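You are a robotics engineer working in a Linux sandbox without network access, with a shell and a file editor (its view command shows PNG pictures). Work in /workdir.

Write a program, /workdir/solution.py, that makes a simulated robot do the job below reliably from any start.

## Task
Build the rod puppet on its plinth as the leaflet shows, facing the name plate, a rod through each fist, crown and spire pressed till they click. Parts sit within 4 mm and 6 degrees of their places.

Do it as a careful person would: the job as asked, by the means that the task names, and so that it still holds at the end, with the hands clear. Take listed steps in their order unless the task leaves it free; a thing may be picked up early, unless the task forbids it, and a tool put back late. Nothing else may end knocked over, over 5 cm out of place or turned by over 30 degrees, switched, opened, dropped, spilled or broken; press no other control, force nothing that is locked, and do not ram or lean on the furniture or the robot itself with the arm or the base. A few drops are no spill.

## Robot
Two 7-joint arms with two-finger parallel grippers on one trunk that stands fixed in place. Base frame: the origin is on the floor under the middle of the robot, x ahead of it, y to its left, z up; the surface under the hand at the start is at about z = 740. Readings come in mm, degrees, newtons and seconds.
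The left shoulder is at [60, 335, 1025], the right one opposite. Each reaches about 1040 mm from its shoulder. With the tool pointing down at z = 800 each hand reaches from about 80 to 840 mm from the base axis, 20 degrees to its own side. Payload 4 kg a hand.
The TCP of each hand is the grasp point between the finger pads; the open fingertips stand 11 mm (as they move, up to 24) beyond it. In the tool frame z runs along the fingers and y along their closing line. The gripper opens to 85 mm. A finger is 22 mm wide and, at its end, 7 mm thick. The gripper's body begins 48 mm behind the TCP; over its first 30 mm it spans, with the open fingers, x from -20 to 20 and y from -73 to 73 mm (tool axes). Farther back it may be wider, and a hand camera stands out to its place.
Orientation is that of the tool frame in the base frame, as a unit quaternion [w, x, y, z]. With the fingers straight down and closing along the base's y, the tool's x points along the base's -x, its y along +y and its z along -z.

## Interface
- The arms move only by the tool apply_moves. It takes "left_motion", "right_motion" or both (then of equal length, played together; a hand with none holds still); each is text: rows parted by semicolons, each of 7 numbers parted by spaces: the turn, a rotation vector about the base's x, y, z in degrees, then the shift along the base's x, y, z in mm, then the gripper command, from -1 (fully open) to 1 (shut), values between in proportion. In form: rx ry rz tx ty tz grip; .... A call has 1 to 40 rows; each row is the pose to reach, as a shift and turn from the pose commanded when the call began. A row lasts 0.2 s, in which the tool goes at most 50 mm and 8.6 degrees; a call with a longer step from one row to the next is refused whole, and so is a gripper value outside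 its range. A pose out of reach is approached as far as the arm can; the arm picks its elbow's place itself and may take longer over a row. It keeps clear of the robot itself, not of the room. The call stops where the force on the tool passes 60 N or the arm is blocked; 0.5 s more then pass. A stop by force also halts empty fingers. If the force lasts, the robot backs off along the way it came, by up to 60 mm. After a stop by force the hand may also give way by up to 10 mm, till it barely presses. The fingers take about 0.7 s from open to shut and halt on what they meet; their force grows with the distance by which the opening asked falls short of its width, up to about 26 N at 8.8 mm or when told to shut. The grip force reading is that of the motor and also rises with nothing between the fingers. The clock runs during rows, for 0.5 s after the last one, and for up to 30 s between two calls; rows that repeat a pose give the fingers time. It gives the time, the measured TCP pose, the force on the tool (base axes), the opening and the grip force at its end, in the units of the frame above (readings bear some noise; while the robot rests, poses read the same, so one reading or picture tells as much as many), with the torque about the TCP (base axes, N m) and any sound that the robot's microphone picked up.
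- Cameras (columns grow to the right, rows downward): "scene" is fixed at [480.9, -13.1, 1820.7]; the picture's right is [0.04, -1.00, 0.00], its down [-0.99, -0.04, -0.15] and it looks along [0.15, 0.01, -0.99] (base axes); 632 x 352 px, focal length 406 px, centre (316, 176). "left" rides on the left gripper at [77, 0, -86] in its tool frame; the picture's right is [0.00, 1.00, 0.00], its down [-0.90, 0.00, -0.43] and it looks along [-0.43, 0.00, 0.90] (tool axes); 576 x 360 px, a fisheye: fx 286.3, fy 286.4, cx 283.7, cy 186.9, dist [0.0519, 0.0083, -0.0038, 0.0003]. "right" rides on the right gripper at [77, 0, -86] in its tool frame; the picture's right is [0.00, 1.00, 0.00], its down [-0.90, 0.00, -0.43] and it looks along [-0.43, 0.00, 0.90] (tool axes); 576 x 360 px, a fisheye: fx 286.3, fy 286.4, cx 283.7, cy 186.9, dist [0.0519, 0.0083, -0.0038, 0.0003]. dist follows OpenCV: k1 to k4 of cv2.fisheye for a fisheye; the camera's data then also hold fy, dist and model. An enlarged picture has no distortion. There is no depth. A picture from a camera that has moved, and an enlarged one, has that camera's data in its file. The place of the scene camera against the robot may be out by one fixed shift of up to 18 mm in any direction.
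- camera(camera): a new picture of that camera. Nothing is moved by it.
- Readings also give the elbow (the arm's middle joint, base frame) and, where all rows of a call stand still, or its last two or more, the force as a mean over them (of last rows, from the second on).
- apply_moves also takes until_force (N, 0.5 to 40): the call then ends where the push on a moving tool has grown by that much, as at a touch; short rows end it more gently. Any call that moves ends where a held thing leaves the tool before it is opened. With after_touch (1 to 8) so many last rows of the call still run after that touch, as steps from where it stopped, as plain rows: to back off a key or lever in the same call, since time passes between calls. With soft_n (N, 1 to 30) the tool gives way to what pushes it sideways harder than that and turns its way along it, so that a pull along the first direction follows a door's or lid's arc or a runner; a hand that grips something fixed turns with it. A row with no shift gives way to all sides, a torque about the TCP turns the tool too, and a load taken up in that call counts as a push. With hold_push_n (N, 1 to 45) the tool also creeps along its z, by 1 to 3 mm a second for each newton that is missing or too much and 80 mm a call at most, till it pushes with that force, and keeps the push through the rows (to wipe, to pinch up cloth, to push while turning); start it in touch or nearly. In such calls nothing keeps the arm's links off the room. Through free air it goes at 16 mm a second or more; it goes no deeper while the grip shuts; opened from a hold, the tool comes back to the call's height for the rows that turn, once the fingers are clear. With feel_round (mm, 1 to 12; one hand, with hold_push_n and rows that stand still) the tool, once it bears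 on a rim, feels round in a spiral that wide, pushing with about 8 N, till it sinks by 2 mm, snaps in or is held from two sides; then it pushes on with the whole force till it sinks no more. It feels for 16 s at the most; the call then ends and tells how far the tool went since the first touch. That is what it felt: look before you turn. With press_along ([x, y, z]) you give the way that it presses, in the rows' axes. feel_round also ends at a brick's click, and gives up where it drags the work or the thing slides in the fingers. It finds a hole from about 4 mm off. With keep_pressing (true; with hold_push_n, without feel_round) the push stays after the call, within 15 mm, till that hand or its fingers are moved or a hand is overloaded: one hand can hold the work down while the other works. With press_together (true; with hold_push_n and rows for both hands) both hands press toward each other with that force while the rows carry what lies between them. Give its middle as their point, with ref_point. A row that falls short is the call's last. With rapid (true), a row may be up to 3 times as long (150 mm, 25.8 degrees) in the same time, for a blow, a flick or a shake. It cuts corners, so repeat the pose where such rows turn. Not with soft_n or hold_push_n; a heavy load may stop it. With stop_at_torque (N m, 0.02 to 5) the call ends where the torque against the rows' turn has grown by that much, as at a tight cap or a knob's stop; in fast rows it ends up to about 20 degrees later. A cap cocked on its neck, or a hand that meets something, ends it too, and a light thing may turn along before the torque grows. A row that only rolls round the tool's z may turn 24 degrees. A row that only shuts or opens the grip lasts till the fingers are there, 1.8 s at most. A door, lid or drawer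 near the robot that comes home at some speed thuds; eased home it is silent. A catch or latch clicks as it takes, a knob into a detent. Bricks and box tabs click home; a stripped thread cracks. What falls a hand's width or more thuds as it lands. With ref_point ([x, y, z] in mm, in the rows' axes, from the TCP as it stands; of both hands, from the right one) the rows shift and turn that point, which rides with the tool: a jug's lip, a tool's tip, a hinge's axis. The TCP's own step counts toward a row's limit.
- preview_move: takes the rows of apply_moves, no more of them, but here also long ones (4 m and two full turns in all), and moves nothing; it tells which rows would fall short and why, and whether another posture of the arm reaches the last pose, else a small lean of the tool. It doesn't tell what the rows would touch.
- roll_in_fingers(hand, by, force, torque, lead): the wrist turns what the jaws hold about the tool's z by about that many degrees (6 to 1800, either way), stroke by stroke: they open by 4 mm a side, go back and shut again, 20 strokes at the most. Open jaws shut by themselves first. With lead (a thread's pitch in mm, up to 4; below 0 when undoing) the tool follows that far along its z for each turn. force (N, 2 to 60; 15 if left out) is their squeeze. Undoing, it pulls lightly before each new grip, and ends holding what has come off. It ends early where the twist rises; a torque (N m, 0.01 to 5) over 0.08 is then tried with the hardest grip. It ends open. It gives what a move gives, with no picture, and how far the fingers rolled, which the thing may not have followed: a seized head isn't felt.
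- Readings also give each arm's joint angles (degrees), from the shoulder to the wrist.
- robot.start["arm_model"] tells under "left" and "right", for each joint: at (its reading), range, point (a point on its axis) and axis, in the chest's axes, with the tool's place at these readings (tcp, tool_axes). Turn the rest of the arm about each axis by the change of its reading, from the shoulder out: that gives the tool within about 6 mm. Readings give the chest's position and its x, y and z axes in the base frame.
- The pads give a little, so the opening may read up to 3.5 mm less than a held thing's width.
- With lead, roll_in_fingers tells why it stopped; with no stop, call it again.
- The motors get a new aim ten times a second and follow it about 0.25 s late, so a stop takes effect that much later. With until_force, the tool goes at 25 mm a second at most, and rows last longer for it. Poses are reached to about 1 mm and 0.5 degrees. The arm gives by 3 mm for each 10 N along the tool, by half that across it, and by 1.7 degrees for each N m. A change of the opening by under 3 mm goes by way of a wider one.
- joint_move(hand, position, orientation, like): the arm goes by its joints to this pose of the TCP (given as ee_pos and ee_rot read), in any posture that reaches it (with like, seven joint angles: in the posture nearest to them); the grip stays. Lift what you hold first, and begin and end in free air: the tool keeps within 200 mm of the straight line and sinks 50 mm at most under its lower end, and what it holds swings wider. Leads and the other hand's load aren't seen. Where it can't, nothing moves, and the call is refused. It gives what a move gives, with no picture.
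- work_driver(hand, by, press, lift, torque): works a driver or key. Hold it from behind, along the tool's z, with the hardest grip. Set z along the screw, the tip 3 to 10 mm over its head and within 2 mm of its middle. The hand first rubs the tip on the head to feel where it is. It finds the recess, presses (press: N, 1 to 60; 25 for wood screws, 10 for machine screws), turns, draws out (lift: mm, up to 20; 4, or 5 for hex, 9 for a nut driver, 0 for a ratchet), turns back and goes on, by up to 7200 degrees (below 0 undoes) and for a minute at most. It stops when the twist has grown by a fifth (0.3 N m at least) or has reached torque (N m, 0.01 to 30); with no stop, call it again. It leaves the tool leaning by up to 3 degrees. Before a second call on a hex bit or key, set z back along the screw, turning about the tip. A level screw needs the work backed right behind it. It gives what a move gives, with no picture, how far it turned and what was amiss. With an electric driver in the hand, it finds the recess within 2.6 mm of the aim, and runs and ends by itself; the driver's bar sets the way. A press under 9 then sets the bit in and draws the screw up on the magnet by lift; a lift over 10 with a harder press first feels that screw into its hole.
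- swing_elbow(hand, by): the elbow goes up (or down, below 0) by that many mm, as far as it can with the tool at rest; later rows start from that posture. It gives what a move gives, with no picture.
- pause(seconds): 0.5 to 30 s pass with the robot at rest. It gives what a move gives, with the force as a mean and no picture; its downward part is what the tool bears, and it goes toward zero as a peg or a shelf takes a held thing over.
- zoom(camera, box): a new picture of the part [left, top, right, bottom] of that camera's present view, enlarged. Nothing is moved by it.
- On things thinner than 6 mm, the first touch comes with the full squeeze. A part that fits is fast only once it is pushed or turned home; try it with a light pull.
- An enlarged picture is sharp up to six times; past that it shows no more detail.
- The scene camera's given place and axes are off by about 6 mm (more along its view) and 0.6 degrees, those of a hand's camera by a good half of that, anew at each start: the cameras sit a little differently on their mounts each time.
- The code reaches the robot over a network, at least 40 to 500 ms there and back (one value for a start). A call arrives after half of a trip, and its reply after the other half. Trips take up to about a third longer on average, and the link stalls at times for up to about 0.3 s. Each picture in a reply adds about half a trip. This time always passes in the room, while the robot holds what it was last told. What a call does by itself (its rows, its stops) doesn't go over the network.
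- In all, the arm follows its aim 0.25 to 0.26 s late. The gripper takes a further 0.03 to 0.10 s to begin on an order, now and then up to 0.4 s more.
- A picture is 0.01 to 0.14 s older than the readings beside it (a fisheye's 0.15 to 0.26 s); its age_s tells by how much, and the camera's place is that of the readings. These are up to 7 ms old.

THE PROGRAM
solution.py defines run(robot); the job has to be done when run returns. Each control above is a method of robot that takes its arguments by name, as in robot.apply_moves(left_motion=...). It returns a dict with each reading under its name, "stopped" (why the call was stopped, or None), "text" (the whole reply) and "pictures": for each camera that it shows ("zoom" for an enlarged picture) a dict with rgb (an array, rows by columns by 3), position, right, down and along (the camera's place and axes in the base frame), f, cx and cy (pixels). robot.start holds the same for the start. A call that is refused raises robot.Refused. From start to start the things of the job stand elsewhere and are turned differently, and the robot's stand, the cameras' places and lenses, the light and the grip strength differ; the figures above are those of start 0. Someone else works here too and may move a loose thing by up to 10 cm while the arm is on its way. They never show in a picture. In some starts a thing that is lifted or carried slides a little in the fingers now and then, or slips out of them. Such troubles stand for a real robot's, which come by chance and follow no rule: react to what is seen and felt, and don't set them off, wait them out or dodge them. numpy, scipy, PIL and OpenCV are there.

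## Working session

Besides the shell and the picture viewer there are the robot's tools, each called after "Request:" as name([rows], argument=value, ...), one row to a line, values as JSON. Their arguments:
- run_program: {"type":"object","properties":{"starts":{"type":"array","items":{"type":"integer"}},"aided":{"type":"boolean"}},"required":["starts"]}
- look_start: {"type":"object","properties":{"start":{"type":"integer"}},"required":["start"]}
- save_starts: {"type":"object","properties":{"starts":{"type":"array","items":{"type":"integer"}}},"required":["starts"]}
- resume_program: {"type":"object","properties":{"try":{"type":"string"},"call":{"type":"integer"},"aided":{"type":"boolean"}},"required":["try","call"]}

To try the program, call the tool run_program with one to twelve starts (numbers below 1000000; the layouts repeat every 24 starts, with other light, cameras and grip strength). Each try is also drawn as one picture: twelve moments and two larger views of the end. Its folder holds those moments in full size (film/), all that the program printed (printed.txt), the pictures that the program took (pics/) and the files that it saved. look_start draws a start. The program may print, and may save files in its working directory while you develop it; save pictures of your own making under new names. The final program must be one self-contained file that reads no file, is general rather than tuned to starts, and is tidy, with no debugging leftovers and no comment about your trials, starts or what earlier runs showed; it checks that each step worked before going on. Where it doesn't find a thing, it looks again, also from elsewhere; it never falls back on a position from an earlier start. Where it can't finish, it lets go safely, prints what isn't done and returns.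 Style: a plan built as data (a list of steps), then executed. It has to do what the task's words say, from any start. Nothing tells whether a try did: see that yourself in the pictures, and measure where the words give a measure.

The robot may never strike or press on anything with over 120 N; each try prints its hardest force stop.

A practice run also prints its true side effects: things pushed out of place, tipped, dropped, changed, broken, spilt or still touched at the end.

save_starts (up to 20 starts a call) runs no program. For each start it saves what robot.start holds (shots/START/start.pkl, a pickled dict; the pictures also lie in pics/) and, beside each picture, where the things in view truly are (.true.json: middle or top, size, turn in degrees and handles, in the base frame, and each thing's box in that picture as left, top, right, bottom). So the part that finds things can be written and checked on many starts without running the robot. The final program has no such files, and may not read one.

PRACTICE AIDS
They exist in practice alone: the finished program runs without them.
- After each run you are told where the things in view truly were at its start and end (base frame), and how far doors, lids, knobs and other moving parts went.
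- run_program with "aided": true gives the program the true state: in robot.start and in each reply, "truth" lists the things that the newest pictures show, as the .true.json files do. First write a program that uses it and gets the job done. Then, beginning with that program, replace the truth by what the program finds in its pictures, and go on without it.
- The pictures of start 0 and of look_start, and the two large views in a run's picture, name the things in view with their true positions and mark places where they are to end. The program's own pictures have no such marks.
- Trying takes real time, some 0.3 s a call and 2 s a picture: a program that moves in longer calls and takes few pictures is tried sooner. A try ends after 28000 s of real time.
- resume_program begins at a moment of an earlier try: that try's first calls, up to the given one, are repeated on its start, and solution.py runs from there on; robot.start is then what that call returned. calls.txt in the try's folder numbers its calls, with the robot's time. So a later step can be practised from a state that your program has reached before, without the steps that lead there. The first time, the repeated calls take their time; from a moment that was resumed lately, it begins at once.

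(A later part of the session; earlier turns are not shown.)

```bash
cd /workdir && cat src/30_kin.py src/40_vision.py
```

```text
# -------------------------------------------------------------------------------------- kinematics

UPPER_ARM, FOREARM, WRIST_TO_TCP = 420.8, 314.4, 309.6
SWIVELS = np.arange(-60, 101, 10.0)


def _spin(axis, degrees):
    """Rotations about the y (1) or z (2) axis."""
    c, s = np.cos(np.radians(degrees)), np.sin(np.radians(degrees))
    i, j = (axis + 1) % 3, (axis + 2) % 3
    R = np.zeros(np.shape(degrees) + (3, 3))
    R[..., axis, axis], R[..., i, i], R[..., j, j], R[..., j, i], R[..., i, j] = 1, c, c, s, -s
    return R


def _zyz(R):
    return np.degrees(np.stack([np.arctan2(R[..., 1, 2], R[..., 0, 2]),
                                np.arccos(np.clip(R[..., 2, 2], -1, 1)),
                                np.arctan2(R[..., 2, 1], -R[..., 2, 0])], -1))


def wrap(degrees):
    return (degrees + 180) % 360 - 180


class Chain:
    """An arm as ball shoulder, hinged elbow and ball wrist: near enough to plan postures with."""

    def __init__(self, model, chest):
        points, axes = np.array(model["point"]), np.array(model["axis"])
        self.shoulder = np.array([*points[0, :2], 0.0]) + chest
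        self.outward = np.sign(points[0, 1])
        self.limits = np.array(model["range"])
        along = {0: Z, 2: points[3] - points[1], 4: points[5] - points[3], 6: points[6] - points[5]}
        self.signs = np.array([np.sign(axes[i] @ along[i]) if i in along else 1 for i in range(7)])
        self.flange = np.eye(3)
        bare = self.forward(np.array(model["at"]))[0][:3, :3]
        self.flange = rot(Z * round(rotvec(bare.T @ np.array(model["tool_axes"]).T)[2] / 90) * 90)

    def forward(self, q):
        """Tool pose, elbow and wrist at these joint angles."""
        a = q * self.signs
        R = _spin(2, a[..., 0]) @ _spin(1, a[..., 1]) @ _spin(2, a[..., 2])
        elbow = self.shoulder + UPPER_ARM * R[..., 2]
        R = R @ _spin(1, a[..., 3])
        wrist = elbow + FOREARM * R[..., 2]
        R = R @ _spin(2, a[..., 4]) @ _spin(1, a[..., 5]) @ _spin(2, a[..., 6]) @ self.flange
        return pose(wrist + WRIST_TO_TCP * R[..., 2], R), elbow, wrist

    def postures(self, T):
        """Joint angles [..., posture, 7] for every elbow swivel and either bend of the wrist."""
        T = T[..., None, :, :]
        span = T[..., :3, 3] - WRIST_TO_TCP * T[..., :3, 2] - self.shoulder
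        d = np.clip(norm(span, axis=-1, keepdims=True), 150, UPPER_ARM + FOREARM - 0.01)
        along = unit(span)
        up = unit(Z - along * along[..., 2:])
        side = np.cross(up, along) * self.outward
        foot = (UPPER_ARM ** 2 - FOREARM ** 2 + d ** 2) / (2 * d)
        swivel = np.radians(SWIVELS)[:, None]
        elbow = foot * along + np.sqrt(UPPER_ARM ** 2 - foot ** 2) * (np.cos(swivel) * up + np.sin(swivel) * side)
        fore = d * along - elbow
        hinge = np.cross(elbow, fore)
        wrist = _zyz(np.swapaxes(axes_from(fore, hinge), -1, -2) @ T[..., :3, :3] @ self.flange.T)
        q = np.concatenate([_zyz(axes_from(elbow, hinge)), angle(elbow, fore)[..., None], wrist], -1)
        flipped = q * [1, 1, 1, 1, 1, -1, 1] + [0, 0, 0, 0, 180, 0, 180]
        return wrap(np.concatenate([q, flipped], -2) * self.signs)

    def strain(self, q):
        """0 for an easy posture, growing towards joint limits and singular postures; inf past them."""
        room = np.minimum(q - self.limits[:, 0], self.limits[:, 1] - q)
        cost = np.sum(np.clip(1 - room / [25, 20, 25, 30, 30, 20, 30], 0, None) ** 2, -1) * 3
        cost += 4 * np.clip(1 - abs(q[..., 5]) / 40, 0, None) ** 2 + 3 * np.clip(1 - q[..., 1] / 25, 0, None) ** 2
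        cost += 2 * (q[..., 4] / 150) ** 4
        return np.where(room.min(-1) < 5, np.inf, cost)


# ------------------------------------------------------------------------------------------ vision

@dataclass(eq=False)
class Body:
    """A thing in the room; its pose is None while it isn't known."""
    name: str
    shape: Shape
    pose: np.ndarray = None

    @property
    def centre(self):
        return place(self.pose, self.shape.centre)

    def distance(self, points):
        return self.shape.distance((points - self.pose[:3, 3]) @ self.pose[:3, :3])


def camera_pose(picture):
    R = np.stack([picture["right"], picture["down"], picture["along"]], 1)
    return pose(picture["position"], Rotation.from_matrix(R).as_matrix())


def to_pixels(lens, eye, points):
    """Pixel indices of points in a camera with this lens at this pose."""
    T = inv(eye).astype(points.dtype)
    x, y, z = T[:3, :3] @ points.reshape(-1, 3).T + T[:3, 3:]
    if lens.get("model") == "fisheye":
        r = np.sqrt(x * x + y * y + 1e-12)
        t = np.arctan2(r, z)
        k1, k2, k3, k4 = map(float, lens["dist"])
        s = np.minimum(t, 1.5) ** 2
        scale = t * (1 + s * (k1 + s * (k2 + s * (k3 + s * k4)))) / r
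    else:
        scale = 1 / np.maximum(z, 1e-3)
    return np.stack([lens["cx"] - 0.5 + lens["f"] * x * scale,
                     lens["cy"] - 0.5 + lens.get("fy", lens["f"]) * y * scale], -1).reshape(*points.shape[:-1], 2)


# Each colour as a line from its lit to its shaded look: log red/green, log green/blue and log
# brightness, all against those of the table top.
PALETTE = [(BLUE, (0, 0, 0.2), (0.03, 0.03, -0.7)), (WOOD, (0.26, 0.37, 0.55), (0.33, 0.5, -0.4)),
           (RED, (0.55, 0.11, 0.35), (1.0, 0.16, -0.2)), (RED, (0.9, 0.12, -0.9), (1.35, 0.25, -0.3)),
           (GOLD, (0.31, 0.62, 0.45), (0.42, 1.3, 0)), (GOLD, (0.38, 0.8, -0.4), (0.5, 1.3, -0.5)),
           (GREEN, (-0.08, 0.22, -0.1), (-0.28, 0.4, -0.6)), (GREEN, (-0.18, 0.35, -0.8), (0.12, 0.56, -0.9)),
           (WHITE, (0.16, 0.17, 0.75), (0.27, 0.35, -0.15)), (BLACK, (0.17, 0.12, -0.45), (0.22, 0.2, -1.4)),
           (BROWN, (0.48, 0.3, 0), (0.64, 0.6, -0.4)), (BROWN, (0.55, 0.35, -0.7), (0.7, 0.55, -1.1)),
           (CANE, (0.28, 0.48, 0.4), (0.37, 0.7, -0.5))]


def tone(rgb):
    r, g, b = np.moveaxis(np.log(np.asarray(rgb, np.float32) + 8), -1, 0)
    return np.stack([r - g, g - b, (r + g + b) / 3], -1)


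def colour_table(table_tone):
    """For every rgb // 4, the colours that it may be under the light that gives the table this tone."""
    scale = np.array([0.05, 0.07, 0.3], np.float32)
    tones = (tone(np.indices((64,) * 3).reshape(3, -1).T * 4 + 1.5) - table_tone.astype(np.float32)) / scale
    misses = []
    for _, lit, shaded in PALETTE:
        start, run = np.float32(lit) / scale, np.float32(np.subtract(shaded, lit)) / scale
        misses.append(norm(tones - start - np.clip((tones - start) @ run / (run @ run), 0, 1)[:, None] * run, axis=1))
    likely = np.array(misses) < np.minimum(np.min(misses, 0) + 0.7, 5)
    bits = np.array([colour for colour, _, _ in PALETTE], np.uint16)[:, None]
    return (np.bitwise_or.reduce(likely * bits) | np.uint16(SEEN)).reshape(64, 64, 64)


class View:
    """A picture with its camera and the spheres of the robot that stood in its way."""

    def __init__(self, picture, camera, screens):
        self.lens, self.rgb, self.camera = picture, picture["rgb"], camera
        self.size = np.array(self.rgb.shape[1::-1])
        self.given = camera_pose(picture)
        self.pose = self.given @ camera.correction
        corner = angle(self.ray([-0.5, -0.5]), self.ray(self.size / 2)) + 8
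        rays = screens[:, :3] - self.eye
        spans = np.degrees(np.arcsin(np.minimum(screens[:, 3] / norm(rays, axis=1), 1)))
        self.screens = screens[angle(rays, self.ray(self.size / 2)) < corner + spans]

    @property
    def eye(self):
        return self.pose[:3, 3]

    def ray(self, pixel):
        """The rough direction in which a pixel looks."""
        offset = (np.asarray(pixel) - [self.lens["cx"], self.lens["cy"]]) / self.lens["f"]
        depth = norm(offset) / np.tan(norm(offset) + 1e-9) if self.lens.get("model") == "fisheye" else 1
        return self.pose[:3, :3] @ unit([*offset, depth + 1e-9])

    def project(self, points):
        return to_pixels(self.lens, self.pose, points)

    def holds(self, pixels, border=0):
        inside = (pixels >= border) & (pixels <= self.size - 1 - border)
        return inside[..., 0] & inside[..., 1]

    def table_tones(self):
        spots = np.stack(np.meshgrid(np.arange(520, 880, 12), np.arange(-520, 450, 12), TABLE_Z), -1).reshape(-1, 3)
        pixels = np.rint(self.project(spots)).astype(int)
        columns, rows = pixels[self.holds(pixels)].T
        return tone(self.rgb[rows, columns])

    @cached_property
    def colours(self):
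        """The colours that each pixel may be; 0 where the robot covers it."""
        r, g, b = np.moveaxis(cv2.GaussianBlur(self.rgb, (0, 0), 0.7) // 4, -1, 0)
        colours = self.camera.colour_table[r, g, b]
        for x, y, z, radius in self.screens:
            ray = np.array([x, y, z]) - self.eye
            if angle(ray, self.pose[:3, 2]) + math.degrees(radius / norm(ray)) < 80:
                rim = self.project(np.array([x, y, z]) + 1.1 * radius * CIRCLE[::4] @ axes_from(ray, [0.6, 0.48, 0.64]).T[:2])
                cv2.fillConvexPoly(colours, np.rint(rim).astype(np.int32), 0)
        return colours

    def colours_without(self, bodies):
        """The pixels' colours, but 0 where one of these bodies accounts for them."""
        covered = np.zeros(self.colours.shape, np.uint16)
        for body in bodies:
            for rings, bands in body.shape.solids:
                corners, own = place(body.pose, rings.reshape(-1, 3)), int(np.bitwise_or.reduce(bands))
                if own not in (WOOD, BROWN) and angle(corners - self.eye, self.pose[:3, 2]).max() < 80:
                    hull = cv2.convexHull(np.rint(self.project(corners)).astype(np.int32))
                    x, y, width, height = cv2.boundingRect(hull)
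                    patch = covered[max(y - 3, 0):max(y + height + 3, 0), max(x - 3, 0):max(x + width + 3, 0)]
                    if patch.size:
                        solid, hull = np.zeros_like(patch), hull - [max(x - 3, 0), max(y - 3, 0)]
                        patch |= cv2.polylines(cv2.fillConvexPoly(solid, hull, own), [hull], True, own, 4)
        return self.colours * (self.colours & covered == 0)


def sample(image, pixels):
    """The image's values at the nearest pixels; 0 outside."""
    flat = np.clip(pixels, -9, 2000).astype(np.float32).reshape(-1, pixels.shape[-2], 2)
    return np.concatenate([cv2.remap(image, flat[i:i + 30000], None, cv2.INTER_NEAREST)
                           for i in range(0, len(flat), 30000)]).reshape(pixels.shape[:-1])


def hidden(points, eye, bodies, screens, graze=0.1):
    """Which of the points a body or a sphere (x, y, z, radius) hides from the eye."""
    rays, length = unit(eye - points), norm(eye - points, axis=1)
    covered = np.zeros(len(points), bool)
    if len(screens):
        centres = screens[:, :3] - eye
        along = -rays @ centres.T
        covered = np.any((np.sum(centres ** 2, 1) - along ** 2 < screens[:, 3] ** 2)
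                         & (along > 0) & (along < length[:, None] + 0.5 * screens[:, 3]), 1)
    for body in bodies:
        centre, reach = body.centre - eye, body.shape.radius + graze
        along = length + rays @ centre
        live = np.flatnonzero(~covered & (along > -reach) & (centre @ centre - (rays @ centre) ** 2 < reach ** 2))
        gone = np.maximum(along[live] - reach, 0)
        while len(live):
            free = body.distance(points[live] + gone[:, None] * rays[live])
            hit = free < graze
            covered[live[hit]] = True
            gone = gone + np.maximum(free, 0.7 * body.shape.cell)
            on = ~hit & (gone < np.minimum(along[live] + reach, length[live]))
            live, gone = live[on], gone[on]
    return covered


def outline(body, view, bodies, count=350):
    """Points on the edges of a body that show in a view, their outward normals across the line of
    sight, their colours, and the length of edge that each stands for."""
    middle, run, n1, n2, line, colour = body.shape.edges
    sight = unit(place(inv(body.pose), view.eye) - middle)
    a, b = np.einsum("ij,ij->i", n1, sight), np.einsum("ij,ij->i", n2, sight)
    rim = a * b < 0
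    pick = np.flatnonzero(rim | line & (np.minimum(a, b) > 0.02))
    pick = pick[view.holds(view.project(place(body.pose, middle[pick])), 4)]
    if len(pick) < 5:
        return (), (), (), 0
    length = np.cumsum(norm(np.cross(run[pick], sight[pick]), axis=1))
    pick = pick[np.unique(np.searchsorted(length, (np.arange(count) + 0.5) * length[-1] / count))]
    outward = unit(n1[pick] + n2[pick])
    across = unit(np.cross(run[pick], sight[pick]))
    across *= np.where(np.sum(across * outward, 1) < 0, -1, 1)[:, None]
    off = np.where(rim[pick, None], across, outward + 0.5 * sight[pick]) * 1.5 * body.shape.cell
    seen = pick[keep := ~hidden(place(body.pose, middle[pick] + off), view.eye, bodies, view.screens)]
    return (place(body.pose, middle[seen]), across[keep] @ body.pose[:3, :3].T,
            np.where(rim[seen], colour[seen], 0), length[-1] / len(pick))


GAMMA = 1.8
LIGHT = (np.arange(256, dtype=np.float32) / 255) ** GAMMA


def smooth(rows, width):
    return cv2.GaussianBlur(rows, (2 * math.ceil(2.5 * width) + 1, 1), width, borderType=cv2.BORDER_REPLICATE)


class Probe:
    """The edge strengths of a picture along short lines across a body's outline."""
    SAMPLES = 81

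    def __init__(self, body, view, bodies, reach):
        self.points, self.normals, colours, self.piece = outline(body, view, bodies)
        if not len(self.points):
            return
        self.pixels = view.project(self.points)
        self.across = view.project(self.points + self.normals) - self.pixels
        run = unit(view.project(self.points + np.cross(self.normals, unit(view.eye - self.points))) - self.pixels)
        pixel = 1 / np.median(norm(self.across, axis=1))
        self.blur = max(0.15, 0.8 * pixel)
        self.offsets = np.linspace(-1, 1, self.SAMPLES) * (max(reach, 4 * self.blur) + 3 * self.blur)
        self.step = self.offsets[1] - self.offsets[0]
        lines = self.pixels[:, None] + self.offsets[:, None] * self.across[:, None]
        light = sum(LIGHT[cv2.remap(view.rgb, (lines + k * run[:, None]).astype(np.float32), None, cv2.INTER_LINEAR,
                                    borderMode=cv2.BORDER_REPLICATE)] for k in (-2.2, -0.7, 0.7, 2.2)) / 4
        width = max(1.2 * pixel / self.step, 0.8)
        slope = np.gradient(smooth(light, width), axis=1) * 2.5 * math.hypot(width, 0.9 * pixel / self.step)
        r, g, b = np.moveaxis(slope / (GAMMA * (smooth(light, 4 * width) + 0.05)), -1, 0)
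        self.slope = np.sqrt(((r + g + b) / 3) ** 2 + 0.45 * ((r - g) ** 2 + (g - b) ** 2 + (b - r) ** 2))
        self.strength = self.slope / (self.slope + 0.12)
        own = (sample(view.colours, lines) & colours[:, None] > 0).astype(np.float32)
        span = max(1, round(1.5 * self.blur / self.step))
        own = np.pad(ndimage.uniform_filter1d(own, 2 * span + 1, axis=1), ((0, 0), (2 * span, 2 * span)), "edge")
        within, without = own[:, :self.SAMPLES], own[:, -self.SAMPLES:]
        self.fitting = np.where(colours[:, None] > 0, 0.25 + 0.75 * within * (1 - 0.5 * without), 0.7)

    def levers(self, about):
        """How far each point moves along its normal for a shift (mm) and a turn (degrees)."""
        return np.c_[self.normals, np.radians(np.cross(self.points - about, self.normals))]

    def peaks(self, width):
        """For each line the offset and strength of the likeliest edge."""
        s = self.slope
        is_peak = (s[:, 1:-1] >= s[:, :-2]) & (s[:, 1:-1] > s[:, 2:])
        merit = is_peak * (self.strength * self.fitting)[:, 1:-1] / (1 + (self.offsets[1:-1] / width) ** 2)
        rows, k = np.arange(len(s)), merit.argmax(1) + 1
        a, b, c = s[rows, k - 1], s[rows, k], s[rows, k + 1]
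        offset = self.offsets[k] + self.step * np.clip((a - c) / (2 * np.minimum(a - 2 * b + c, -1e-9)), -1, 1)
        trust = np.clip((b - 0.025) / 0.1, 0, 1) * np.minimum(1.6 * self.fitting[rows, k], 1)
        return offset, trust * is_peak[rows, k - 1]


@dataclass
class Fit:
    """How well a fitted body matches the pictures: the share of its outline that lies on edges, the
    length of outline in sight, and the information on its shift and turn about its centre."""
    match: float
    length: float
    information: np.ndarray

    def doubt(self, body, point):
        """The standard deviation of a point of the body along its worst direction."""
        arm = np.radians(np.cross(np.eye(3), point - body.centre)).T
        J = np.c_[np.eye(3), arm]
        return math.sqrt(np.linalg.eigvalsh(J @ np.linalg.solve(self.information, J.T))[-1])


def nudged(T, change, about):
    return shifted(turned(T, change[3:], about), change[:3])


def spread(shift, turn, axes=np.eye(3)):
    """A square root of the covariance of a shift and a turn whose deviations lie along these axes."""
    root = np.zeros((6, 6))
    root[:3, :3], root[3:, 3:] = axes * shift, axes * turn
    return root


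def _coarse(body, views, bodies, root, rng):
    """Moves the body within its spread to where its outline gathers the most edge."""
    reach = float(np.clip(2.5 * (norm(root[:3], 2) + 0.012 * body.shape.radius * norm(root[3:], 2)), 2, 12))
    probes = [p for p in (Probe(body, v, bodies, reach) for v in views) if len(p.points)]
    if not probes:
        return
    levers = np.vstack([p.levers(body.centre) / p.step for p in probes]) @ root
    strength = np.vstack([p.strength * p.fitting for p in probes])
    strength -= strength.mean(1, keepdims=True)
    strength[:, [0, -1]] = 0
    rows = np.arange(len(levers))[::max(1, len(levers) // 300)]
    tries = rng.normal(size=(1500, 6)) * rng.uniform(0.1, 1.2, (1500, 1))
    for blur, jitter in ((4, 0.35), (3, 0.2), (2, 0.1), (1, 0.05), (0.7, 0)):
        columns = np.clip(tries @ levers[rows].T + Probe.SAMPLES / 2, 0, Probe.SAMPLES - 1).astype(int)
        soft = smooth(ndimage.maximum_filter1d(strength[rows], int(blur + 1), axis=1), blur)
        score = soft[np.arange(len(rows)), columns].mean(1) - 0.002 * np.sum(tries ** 2, 1)
        best = tries[np.argsort(-score)[:25]]
        tries = np.vstack([best, np.repeat(best, 30, 0) + jitter * rng.normal(size=(750, 6))])
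    body.pose = nudged(body.pose, root @ best[0], body.centre)


def fit(spreads, views, others=()):
    """Fits the poses of bodies, each within its spread, to the edges in the views.  Every view may
    turn a little by itself, so that bodies seen together are placed truly against each other."""
    bodies = list(spreads)
    everything = bodies + [b for b in others if b not in spreads]
    rng = np.random.default_rng(0)
    start = {b: (b.pose, b.centre) for b in bodies}
    for body, share in itertools.product(bodies, (1, 0.35)):
        _coarse(body, views, everything, spreads[body] * share, rng)
    n = 6 * len(bodies)
    slack = np.zeros((len(views), 3))
    given = [v.pose for v in views]
    for width in (1.0, 0.6, 0.4, 0.3):
        H, g = np.zeros((n + slack.size,) * 2), np.zeros(n + slack.size)
        H[n:, n:], g[n:] = np.eye(slack.size) / 0.07 ** 2, -slack.ravel() / 0.07 ** 2
        tally = {b: np.zeros(2) for b in bodies}
        for i, body in enumerate(bodies):
            own = slice(6 * i, 6 * i + 6)
            prior = np.linalg.inv(spreads[body] @ spreads[body].T)
            drift = np.r_[body.centre - start[body][1], rotvec(body.pose[:3, :3] @ start[body][0][:3, :3].T)]
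            H[own, own] += prior
            g[own] -= prior @ drift
            for k, view in enumerate(views):
                probe = Probe(body, view, everything, 3 * width)
                if not len(probe.points):
                    continue
                tolerance = max(width, 1.5 * probe.blur)
                offset, trust = probe.peaks(tolerance)
                J = np.zeros((len(offset), len(g)))
                J[:, own] = probe.levers(body.centre)
                J[:, n + 3 * k:n + 3 * k + 3] = -probe.levers(view.pose[:3, 3])[:, 3:]
                weight = trust / (1 + (offset / tolerance) ** 2) ** 2 * probe.piece / 6 / probe.blur ** 2
                H += J.T @ (J * weight[:, None])
                g += J.T @ (offset * weight)
                tally[body] += probe.piece * np.array([np.sum(trust * (abs(offset) < 0.3 + 1.5 * probe.blur)), len(trust)])
        change = np.linalg.solve(H, g)
        for i, body in enumerate(bodies):
            body.pose = nudged(body.pose, change[6 * i:6 * i + 6], body.centre)
        slack += change[n:].reshape(-1, 3)
        for view, T, turn in zip(views, given, slack):
            view.pose = turned(T, turn, T[:3, 3])
    for view, T in zip(views, given):
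        view.pose = T
    return {b: Fit(tally[b][0] / max(tally[b][1], 1e-9), tally[b][1], H[6 * i:6 * i + 6, 6 * i:6 * i + 6])
            for i, b in enumerate(bodies)}



def calibrate(sightings):
    """Sets the cameras' corrections and the bodies' poses so that they agree best with sightings,
    each a body, a view, and the pose and fit that the body had in that view alone."""
    unknowns = list(dict.fromkeys([s[0] for s in sightings] + [s[1].camera for s in sightings]))
    slot = {u: slice(6 * i, 6 * i + 6) for i, u in enumerate(unknowns)}
    sigmas = np.repeat([[100, 30] if isinstance(u, Body) else [3, 0.4] if u.hand else [15, 0.7] for u in unknowns], 3)
    rows = []
    for body, view, seen, found in sightings:
        J, R = np.zeros((6, len(sigmas))), view.pose[:3, :3]
        arm = np.radians(np.cross(np.eye(3), body.centre - view.pose[:3, 3])).T
        J[:, slot[body]], J[:, slot[view.camera]] = np.eye(6), -np.block([[R, arm @ R], [0 * R, R]])
        miss = np.r_[place(seen, body.shape.centre) - body.centre, rotvec(seen[:3, :3] @ body.pose[:3, :3].T)]
        rows.append((J, miss, found.information))
    change, trust = None, np.ones(len(rows))
    for _ in range(6):
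        H = np.diag(sigmas ** -2.0) + sum(t * J.T @ W @ J for t, (J, _, W) in zip(trust, rows))
        change = np.linalg.solve(H, sum(t * J.T @ W @ miss for t, (J, miss, W) in zip(trust, rows)))
        trust = np.array([1 / (1 + (J @ change - miss) @ W @ (J @ change - miss) / 25) for J, miss, W in rows])
    for unknown in unknowns:
        own = change[slot[unknown]]
        if isinstance(unknown, Body):
            unknown.pose = nudged(unknown.pose, own, unknown.centre)
        else:
            unknown.correction = unknown.correction @ pose(own[:3], rot(own[3:]))
    return trust
```

```bash
cd /workdir && cat src/45_search.py src/50_room.py src/55_hand.py
```

```text
# ------------------------------------------------------------------------------------ finding things

UPRIGHT, ANY_WAY = np.array([1, 1, 0.05, 0.02, 0.02, 1]), np.ones(6)
DIRECTIONS = heading(137.508 * np.arange(120), np.degrees(np.arcsin(np.linspace(-0.99, 0.99, 120))))


@lru_cache(maxsize=None)
def aspects(shape):
    """Points on a shape and, in turns, points just off it; their colours; and how much each counts from
    each direction: the former where they show, the latter where they lie beside the outline."""
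    points, normals, colours = (v[:300] for v in shape.surface)
    body, far = Body("", shape, np.eye(4)), 20 * shape.radius
    halo = points + unit(normals + unit(points - shape.centre)) * (4 + 0.05 * shape.radius)
    weight = np.mean(colours[:, None] == colours, 1) ** -0.4 * np.where(colours == WOOD, 0.3, 1)
    weights = np.zeros((len(points), 2, len(DIRECTIONS)), np.float32)
    for k, direction in enumerate(DIRECTIONS):
        lifted = points + 1.5 * shape.cell * normals
        shows = (normals @ direction > 0.25) & ~hidden(lifted, far * direction, [body], ())
        beside = ~hidden(halo - 2 * shape.radius * direction, far * direction, [body], (), 2.5)
        weights[:, :, k] = np.c_[shows, beside] * weight[:, None] / weight.mean()
    return np.stack([points, halo], 1).reshape(-1, 3), np.repeat(colours, 2), weights.reshape(-1, len(DIRECTIONS))


def showing(views, body, most=None):
    """The views that show a body, the sharpest first."""
    def sharpness(view):
        pixels = view.project(place(body.pose, body.shape.surface[0][:40]))
        seen = np.mean(sample(view.colours, pixels) > 0)
        return seen * (seen > 0.3) * view.lens["f"] / norm(body.centre - view.eye)

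    return [view for view in sorted(views, key=sharpness, reverse=True)[:most] if sharpness(view) > 0]


class Evidence:
    """The colours in some views, less those that the known bodies account for."""

    def __init__(self, views, known):
        self.views, self.known = views, known
        self.maps = [view.colours_without(known) for view in views]

    def _shown(self, points):
        """For each view: the sets of points that lie near its frame, and the colours there."""
        for view, image in zip(self.views, self.maps):
            rows = np.flatnonzero(view.holds(view.project(points[:, 0]), -view.size[0] / 4))
            if len(rows):
                yield view, rows, sample(image, view.project(points[rows]))

    def votes(self, points, colour):
        """From -1 to 1, how far the views agree that the points have this colour."""
        total, count = np.zeros((2, len(points)))
        for _, rows, shown in self._shown(points[:, None]):
            total[rows] += 2 * (shown[:, 0] & colour > 0) - 1.0 * (shown[:, 0] > 0)
            count[rows] += shown[:, 0] > 0
        return total / (count + 0.7)

    def agreement(self, shape, poses, count=120):
        """From -1 to 1, how far the views show the shape's colours at these poses, and not round them."""
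        points, colours, weights = (v[:2 * count] for v in aspects(shape))
        sums = np.zeros((4, len(poses)))
        for view, rows, shown in self._shown(place(poses, points).astype(np.float32)):
            sight = place(inv(poses[rows]), view.eye) - shape.centre
            counted = weights.T[(sight @ DIRECTIONS.T).argmax(1)] * (shown > 0)
            own = counted * (shown & colours > 0)
            sums[:, rows] += [own[:, ::2].sum(1), counted[:, ::2].sum(1), own[:, 1::2].sum(1), counted[:, 1::2].sum(1)]
        return (2 * sums[0] - sums[1]) / (sums[1] + 0.15 * count) - 0.8 * (sums[2] + 0.5) / (sums[3] + 2)

    def table(self):
        """The spots of a grid that lie on the table top."""
        spots = np.stack(np.meshgrid(np.arange(300, 1100, 6.0), np.arange(-800, 700, 6.0), 0), -1).reshape(-1, 3)
        blue = self.votes(spots + Z * TABLE_Z, BLUE).reshape(250, -1) > 0.5
        patches = ndimage.label(ndimage.binary_opening(blue, np.ones((4, 4))))[0].ravel()
        sides = ConvexHull(spots[patches == np.bincount(patches)[1:].argmax() + 1, :2]).equations
        return spots[np.all(spots[:, :2] @ sides[:, :2].T + sides[:, 2] < 10, 1)]

    def guesses(self, shape, spots, floors, upright):
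        """Poses that put the shape's most telling colour where the pictures show that colour."""
        rng = np.random.default_rng(0)
        points, normals, colours = shape.surface
        colour = min((c for c in np.unique(colours) if np.mean(colours == c) > 0.06),
                     key=lambda c: [bool(c & common) for common in (WOOD, WHITE, CANE, BROWN, BLACK, GOLD, RED)])
        marks = (points - 2 * normals)[colours == colour][:500]
        if upright:
            turns = rot(Z * rng.uniform(0, 360, (1500, 1)))
        else:
            hull = ConvexHull(shape.cloud)
            faces = hull.points[hull.simplices]
            area = norm(np.cross(faces[:, 1] - faces[:, 0], faces[:, 2] - faces[:, 0]), axis=1)
            resting = np.array([swing(n, -Z) for n in hull.equations[rng.choice(len(area), 300, p=area / area.sum()), :3]])
            turns = np.concatenate([rot(Z * rng.uniform(0, 360, (3000, 1))) @ rot(np.tile(resting, (10, 1))),
                                    Rotation.random(3000, rng).as_matrix()])
        rises = np.percentile(marks[:, 2] - shape.low[2], [30, 85]) if upright else [6, 15, 30]
        anchors = np.vstack([spots + Z * (floor + rise) for floor in floors for rise in rises])
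        votes = self.votes(anchors, colour)
        anchors, votes = anchors[votes >= 0.6 * max(votes.max(), 0)], votes[votes >= 0.6 * max(votes.max(), 0)]
        if not len(anchors):
            return np.zeros((0, 4, 4))
        cell, crowd = np.unique(anchors[:, :2] // 40, axis=0, return_inverse=True, return_counts=True)[1:]
        chance = (votes + 0.01) ** 2 / np.sqrt(crowd[cell.ravel()])
        anchors = anchors[rng.choice(len(anchors), len(turns), p=chance / chance.sum())]
        poses = pose(anchors - np.einsum("nij,nj->ni", turns, marks[rng.integers(len(marks), size=len(turns))]), turns)
        if upright:
            levels = np.array(floors) - shape.low[2]
            poses[:, 2, 3] = levels[abs(poses[:, 2, 3:] - levels).argmin(1)]
        return poses

    def climb(self, shape, poses, freedom, reach=1.0):
        """The few distinct poses, bred from these, that agree best with the colours."""
        rng = np.random.default_rng(0)
        scale = reach * freedom * np.repeat([3 + 0.1 * shape.radius, 14], 3)
        for count, keep, jitter in ((25, 50, 1), (45, 30, 0.7), (70, 16, 0.45), (100, 8, 0.25), (160, 3, 0)):
            sunk = np.clip(TABLE_Z - 3 - place(poses, shape.surface[0][:60])[..., 2].min(1), 0, None)
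            order = np.argsort(0.02 * sunk - self.agreement(shape, poses, count))[:600]
            marks, best = place(poses[order], shape.landmarks), []
            while len(order) and len(best) < keep:
                best.append(order[0])
                far = norm(marks - marks[0], axis=-1).mean(1) > 2 + 0.15 * shape.radius
                order, marks = order[far], marks[far]
            poses = parents = poses[best]
            if jitter:
                poses = np.repeat(parents, 400 // keep, 0)
                change = rng.normal(size=(len(poses), 6)) * scale * jitter * rng.uniform(0.3, 1, (len(poses), 1))
                centres, turn = place(poses, shape.centre), rot(change[:, 3:])
                moves = pose(centres + change[:, :3] - np.einsum("nij,nj->ni", turn, centres), turn)
                poses = np.concatenate([parents, moves @ poses])
        return poses

    def weigh(self, body, poses, root):
        """Fits the body from each of the poses, leaves it in the best, and tells how good that is."""
        outcomes = []
        for body.pose in poses:
            views = showing(self.views, body, 4)
            if views and self.agreement(body.shape, body.pose[None])[0] > max([0.1] + [o[1] - 0.15 for o in outcomes]):
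                match = fit({body: root}, views, self.known)[body].match
                colour = self.agreement(body.shape, body.pose[None], 300)[0]
                outcomes.append((match + colour / 2, colour, body.pose))
        quality, _, body.pose = max(outcomes, key=lambda o: o[0], default=(0, 0, None))
        return quality / 1.5

# ------------------------------------------------------------------------------- room and clearance

WALL_POINT, WALL_NORMAL = np.array([400, -600, 0.0]), heading(81)
TRUNK = np.array([(0, 0, z, 150) for z in (750, 870, 990)]
                 + [(60, y, z, 60) for y in (-335, 335) for z in (780, 860, 940)], float)


class Trouble(Exception):
    """Something didn't go as planned."""


def finger_end(opening):
    """How far the fingertips stand beyond the TCP."""
    return min(24, math.sqrt(57.15 ** 2 - (opening / 2 - 5) ** 2) - 32)


@lru_cache(maxsize=None)
def gripper(opening):
    """Spheres (x, y, z, radius) that fill a hand in its tool frame."""
    w, e = opening / 2, finger_end(opening)
    knuckle = np.array([55 + opening / 12, -64 - opening / 3.7])
    finger = [(x, w + 3.2, e - z, 3.2) for x in (-8, -2.7, 2.7, 8) for z in (3.2, 9, 15, 21, 27, 34)]
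    finger += [(x, w + y, e - 1, 1) for x in (-10, 10) for y in (1, 6)]
    finger += [(x, w + 8, e - z, 4.8) for x in (-3, 3) for z in (9, 16, 23, 30, 36)]
    finger += [(x, w + 16, e - 44, 8) for x in (-6, 6)]
    for t in (0, 0.3, 0.6):
        finger += [(x, w + 6 + t * (6.7 - w), e - 43 - t * (33 + e), 6.5) for x in (-13, 0, 13)]
    for t in (0, 0.33, 0.66, 1):
        finger += [(x, *(1 - t) * np.array([w + 26, e - 48]) + t * knuckle, 9) for x in (-7, 7)]
    finger += [(x, 11, -60, 11) for x in (-6, 6)] + [(0, 22, -82, 20), (0, 42, -82, 14), (58, 27, -151, 25)]
    body = [(0, 0, -115, 41), (0, 0, -145, 44), (0, 0, -180, 47), (0, 0, -220, 47), (0, 0, -260, 48), (0, 0, -305, 56),
            (-40, 0, -92, 18), (-40, 0, -113, 18), (82, 0, -100, 20), (62, 0, -113, 13), (44, 0, -122, 13),
            (58, 0, -151, 25)]
    return np.vstack([finger, np.array(finger) * [1, -1, 1, 1], body])


def moved(T, spheres):
    centres = place(T, spheres[:, :3])
    return np.concatenate([centres, np.broadcast_to(spheres[:, 3:], centres.shape[:-1] + (1,))], -1)


def apart(spheres, others):
    """The least distance between each set of spheres and one other set."""
    sets = spheres.reshape(-1, *spheres.shape[-2:])
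    least = np.empty(len(sets))
    for i, own in enumerate(sets):
        squares = np.sum(own[:, :3] ** 2, 1)[:, None] + np.sum(others[:, :3] ** 2, 1) - 2 * own[:, :3] @ others[:, :3].T
        least[i] = (np.sqrt(np.maximum(squares, 0)) - own[:, 3:] - others[:, 3]).min()
    return least.reshape(spheres.shape[:-2])


def bounds_clearance(points):
    return np.minimum(points[..., 2] - TABLE_Z, (points - WALL_POINT) @ WALL_NORMAL)


def clearance(spheres, bodies, enough=40.0, bounded=True):
    """The least distance of each set of spheres from the bodies, the table and the wall."""
    points, radii = spheres[..., :3].reshape(-1, 3), spheres[..., 3].ravel()
    free = np.minimum(bounds_clearance(points) - radii, enough) if bounded else np.full(len(points), enough)
    squares = np.sum(points ** 2, 1)
    for body in bodies:
        centre = body.centre
        near = squares - 2 * points @ centre + centre @ centre < (body.shape.radius + radii + enough) ** 2
        if near.any():
            free[near] = np.minimum(free[near], body.distance(points[near]) - radii[near])
    return free.reshape(spheres.shape[:-1]).min(-1)

# ------------------------------------------------------------------------------------------- hands

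TRANSIT_MARGIN = 28.0


class Hand:
    """One arm with its gripper and camera."""

    def __init__(self, robot, side, things):
        self.robot, self.side, self.things = robot, side, things
        self.chain = Chain(robot.start["arm_model"][side], np.array(robot.start["chest position"]))
        self.other = self.load = self.hold = None
        self.read(robot.start)
        self.aim, self.opening = self.tool, 85.0
        self.mount = inv(self.tool) @ camera_pose(robot.start["pictures"][side])

    def read(self, reply):
        w, x, y, z = reply[f"{self.side}_ee_rot"]
        self.tool = pose(reply[f"{self.side}_ee_pos"], Rotation.from_quat([x, y, z, w]).as_matrix())
        self.q = np.array(reply[f"{self.side}_joint angles"], float)
        self.force = np.array(reply[f"{self.side}_force"], float)
        self.width = reply[f"{self.side}_width"]
        if self.load:
            self.load.pose = self.tool @ self.hold

    def call(self, control, **arguments):
        reply = control(**arguments)
        self.other.read(reply)
        self.read(reply)
        return reply

    def rest(self, seconds=0.5):
        return self.call(self.robot.pause, seconds=seconds)

    @property
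    def obstacles(self):
        return [b for b in self.things if b.pose is not None and b is not self.load and b is not self.other.load]

    def spheres(self, q=None, tool=None, loaded=True):
        """The spheres of arm, hand and load: as they are now, or in these postures."""
        if q is None:
            q, tool = self.q, self.tool
        own, elbow, wrist = self.chain.forward(q)
        shares = np.linspace(0, 1, 7)[:, None]
        elbow, wrist = elbow[..., None, :], wrist[..., None, :]
        links = np.concatenate([self.chain.shoulder + shares[1:] * (elbow - self.chain.shoulder),
                                elbow + shares[1:] * (wrist - elbow)], -2)
        links = np.concatenate([links, np.full(links.shape[:-1] + (1,), 55.0)], -1)
        carried = gripper(round(min(85, max(self.width, 0))))
        if self.load and loaded:
            cloud = self.load.shape.cloud
            cloud = cloud[::max(1, len(cloud) // 80)]
            carried = np.vstack([carried, np.c_[place(self.hold, cloud), np.full(len(cloud), 2.0)]])
        return np.concatenate([links, moved(own if tool is None else tool, carried)], -2)

    def clearance(self, q, tool=None):
        spheres = self.spheres(q, tool)
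        return np.minimum.reduce([clearance(spheres, self.obstacles), apart(spheres, self.other.spheres()),
                                  apart(spheres[..., 6:, :], TRUNK)])

    def efforts(self, ways):
        """For each way (a few tool poses) and posture: what it costs, and the joint angles."""
        q = self.chain.postures(ways)
        elbow = self.chain.forward(q)[1]
        cost = self.chain.strain(q) + np.tile((SWIVELS - 15) / 70, 2) ** 2
        cost += np.clip(120 - bounds_clearance(elbow), 0, None) / 40
        cost[(bounds_clearance(elbow) < 70) | (elbow[..., 1] * self.chain.outward < 60)] = np.inf
        steps = abs(np.diff(q, axis=1, append=q[:, -1:])).max((1, 3))
        return np.where(steps < 50, cost.max(1), np.inf), q[:, 0]

    def go(self, ways, costs=0.0, margin=4.0):
        """Goes to the start of the cheapest way that it can reach, and tells which that is."""
        effort, q = self.efforts(ways)
        effort = effort + abs(q - self.q).max(-1) / 80 + np.reshape(costs, (-1, 1))
        order = np.argsort(effort, axis=None)[:min(300, np.isfinite(effort).sum())]
        attempts = 0
        for i, k in zip(*np.unravel_index(order, effort.shape)):
            if attempts < 6 and self.clearance(q[i, k], ways[i, 0]) >= margin:
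                attempts += 1
                if self._travel(ways[i, 0], q[i, k]):
                    return i
        raise Trouble(f"the {self.side} hand finds no clear way")

    def _travel(self, target, goal):
        """Follows a clear route by the joints, in shorter legs where a long one is refused."""
        for longest in (150, 50, 20):
            route = self._route(goal)
            if route is None:
                return False
            legs = [a + (b - a) * share for a, b in zip(route, route[1:])
                    for share in np.linspace(0, 1, math.ceil(abs(b - a).max() / longest + 1e-6) + 1)[1:]]
            try:
                for q in legs[:-1]:
                    self._joint_move(self.chain.forward(q)[0], q)
                self._joint_move(target, goal)
                return True
            except self.robot.Refused:
                continue
        return False

    def _route(self, goal):
        """Postures from here to the goal with clear straight ways between them, or None."""
        error = self.tool[:3, 3] - self.chain.forward(self.q)[0][:3, 3]
        ends = [(self.tool, self.clearance(self.q, self.tool)), (self.chain.forward(goal)[0], self.clearance(goal))]

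        def clear(a, b):
            q = np.linspace(a, b, int(abs(b - a).max() / 1.5) + 3)
            tools = shifted(self.chain.forward(q)[0], error * np.exp(-abs(q - self.q).max(1, keepdims=True) / 20))
            way = tools[:, :3, 3]
            if (way[:, 2].min() < min(way[0, 2], way[-1, 2]) - 35
                    or norm(way - np.linspace(way[0], way[-1], len(q)), axis=1).max() > 170):
                return False
            need = np.minimum(TRANSIT_MARGIN, np.min([free - 2 + 0.2 * norm(way - end[:3, 3], axis=1)
                                                      for end, free in ends], 0))
            return all(np.all(self.clearance(q[k::3], tools[k::3]) >= need[k::3]) for k in range(3))

        if clear(self.q, goal):
            return [self.q, goal]
        nodes = [self.q, goal]
        for q, (end, _) in zip(nodes[:2], ends):
            backs = [shifted(end, up * Z - back * end[:3, 2]) for up in (0, 50, 120, 220) for back in (0, 50, 120)]
            options = self.chain.postures(np.array(backs[1:]))
            nodes += list(options[np.arange(len(options)), norm(options - q, axis=-1).argmin(1)])
        rng = np.random.default_rng(0)
        scatter = rng.normal(size=(240, 7)) * rng.uniform(8, 35, (240, 1))
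        nodes = np.vstack([nodes, self.q + rng.random((240, 1)) * (goal - self.q) + scatter])
        usable = np.all((nodes > self.chain.limits[:, 0] + 5) & (nodes < self.chain.limits[:, 1] - 5), 1)
        usable &= (nodes[:, 1] > 8) & (nodes[:, 3] > 20) & (abs(nodes[:, 5]) > 12)
        usable[usable] = self.clearance(nodes[usable]) > 8
        nodes = nodes[usable | (np.arange(len(nodes)) < 2)]
        change = nodes[:, None] - nodes
        costs = abs(change).max(-1) + 0.3 * norm(change, axis=-1) + 25
        costs[0, 1], checked = np.inf, set()
        for _ in range(150):
            before = dijkstra(costs, indices=0, return_predecessors=True)[1]
            if before[1] < 0:
                break
            path = [1]
            while path[0]:
                path.insert(0, before[path[0]])
            for leg in zip(path, path[1:]):
                if leg not in checked and not clear(*nodes[list(leg)]):
                    costs[leg] = np.inf
                    costs[:, [i for i in leg if i > 1]] += 6
                    break
                checked.add(leg)
            else:
                return list(nodes[path])
        return None

    def _joint_move(self, target, q):
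        x, y, z, w = Rotation.from_matrix(target[:3, :3]).as_quat().tolist()
        reply = self.call(self.robot.joint_move, hand=self.side, position=target[:3, 3].tolist(),
                          orientation=[w, x, y, z], like=q.tolist())
        self.aim = self.tool if reply["stopped"] else target
        if reply["stopped"]:
            raise Trouble(f"the {self.side} arm was stopped: {reply['stopped']}")

    def slide(self, target=None, opening=None, step=30.0, settle=1, **options):
        """Moves the tool along a straight line, so many mm a row, and sets the fingers."""
        start, target = self.aim, self.aim if target is None else target
        self.opening = self.opening if opening is None else float(np.clip(opening, 0, 85))
        distance, turn = gap(target, start)
        count = min(max(1, math.ceil(distance / step), math.ceil(turn / min(6, step))), 40 - settle)
        way = between(start, target, np.minimum(np.arange(1, count + settle + 1) / count, 1))
        rows = np.c_[rotvec(way[:, :3, :3] @ start[:3, :3].T), way[:, :3, 3] - start[:3, 3],
                     np.full(len(way), 1 - self.opening / 42.5)]
        motion = "; ".join(" ".join(f"{v:.3f}" for v in row) for row in rows)
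        reply = self.call(self.robot.apply_moves, **{f"{self.side}_motion": motion}, **options)
        self.aim = target
        if "on the row's line" in (reply["stopped"] or "") and distance > 0.1:
            done = (self.tool[:3, 3] - start[:3, 3]) @ (target[:3, 3] - start[:3, 3]) / distance ** 2
            self.aim = between(start, target, [np.clip(done, 0, 1)])[0]
        elif reply["stopped"]:
            self.aim = self.tool
        return reply

    def viewpoints(self, point, directions, distances):
        """Tool poses from which the camera sees a point clear of the fingers, at every roll."""
        directions = np.reshape(directions, (-1, 1, 1, 3))
        rolls = rot(Z * np.arange(0, 360, 30.0)[:, None]) @ rot(X * -14)
        eyes = point - directions * np.reshape(distances, (-1, 1, 1))
        return (pose(eyes, axes_from(directions, np.cross(directions, [0.01, 0, 1])) @ rolls)
                @ inv(self.mount)).reshape(-1, 4, 4)


class Camera:
    """The scene camera, or the camera that rides on a hand."""

    def __init__(self, robot, name, hands):
        self.robot, self.name, self.hands = robot, name, hands
        self.lens = robot.start["pictures"][name]
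        self.hand = next((h for h in hands if h.side == name), None)
        self.correction, self.colour_table = np.eye(4), None

    def balance(self, views):
        """Learns the camera's colours from the table top, the bluest of what it shows."""
        tones = np.vstack([v.table_tones() for v in views if v.camera is self])
        warmth = tones[:, 0] + tones[:, 1]
        self.colour_table = colour_table(np.median(tones[warmth < np.percentile(warmth, 20) + 0.07], 0))

    @property
    def pose(self):
        return (self.hand.tool @ self.hand.mount if self.hand else camera_pose(self.lens)) @ self.correction

    def screens(self):
        """The spheres of the robot that may stand in the way."""
        spheres = np.vstack([h.spheres(loaded=False) for h in self.hands])
        return spheres[norm(spheres[:, :3] - self.pose[:3, 3], axis=1) > spheres[:, 3] + 25]

    def view(self, points=None):
        """A new view: of all, or enlarged to hold the points; None if they are out of sight."""
        if points is None:
            return View(self.robot.camera(camera=self.name)["pictures"][self.name], self, self.screens())
        size = np.array(self.lens["rgb"].shape[1::-1])
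        pixels = to_pixels(self.lens, self.pose, points)
        if not np.all((pixels > 0) & (pixels < size), 1).any():
            return None
        low, high = np.clip(pixels.min(0) - 4, 0, size), np.clip(pixels.max(0) + 4, 0, size)
        half = np.maximum((high - low) / 2, size[0] / 14)
        middle = np.clip((low + high) / 2, half, size - half)
        box = np.rint([*middle - half, *middle + half]).astype(int).tolist()
        return View(self.robot.zoom(camera=self.name, box=box)["pictures"]["zoom"], self, self.screens())
```

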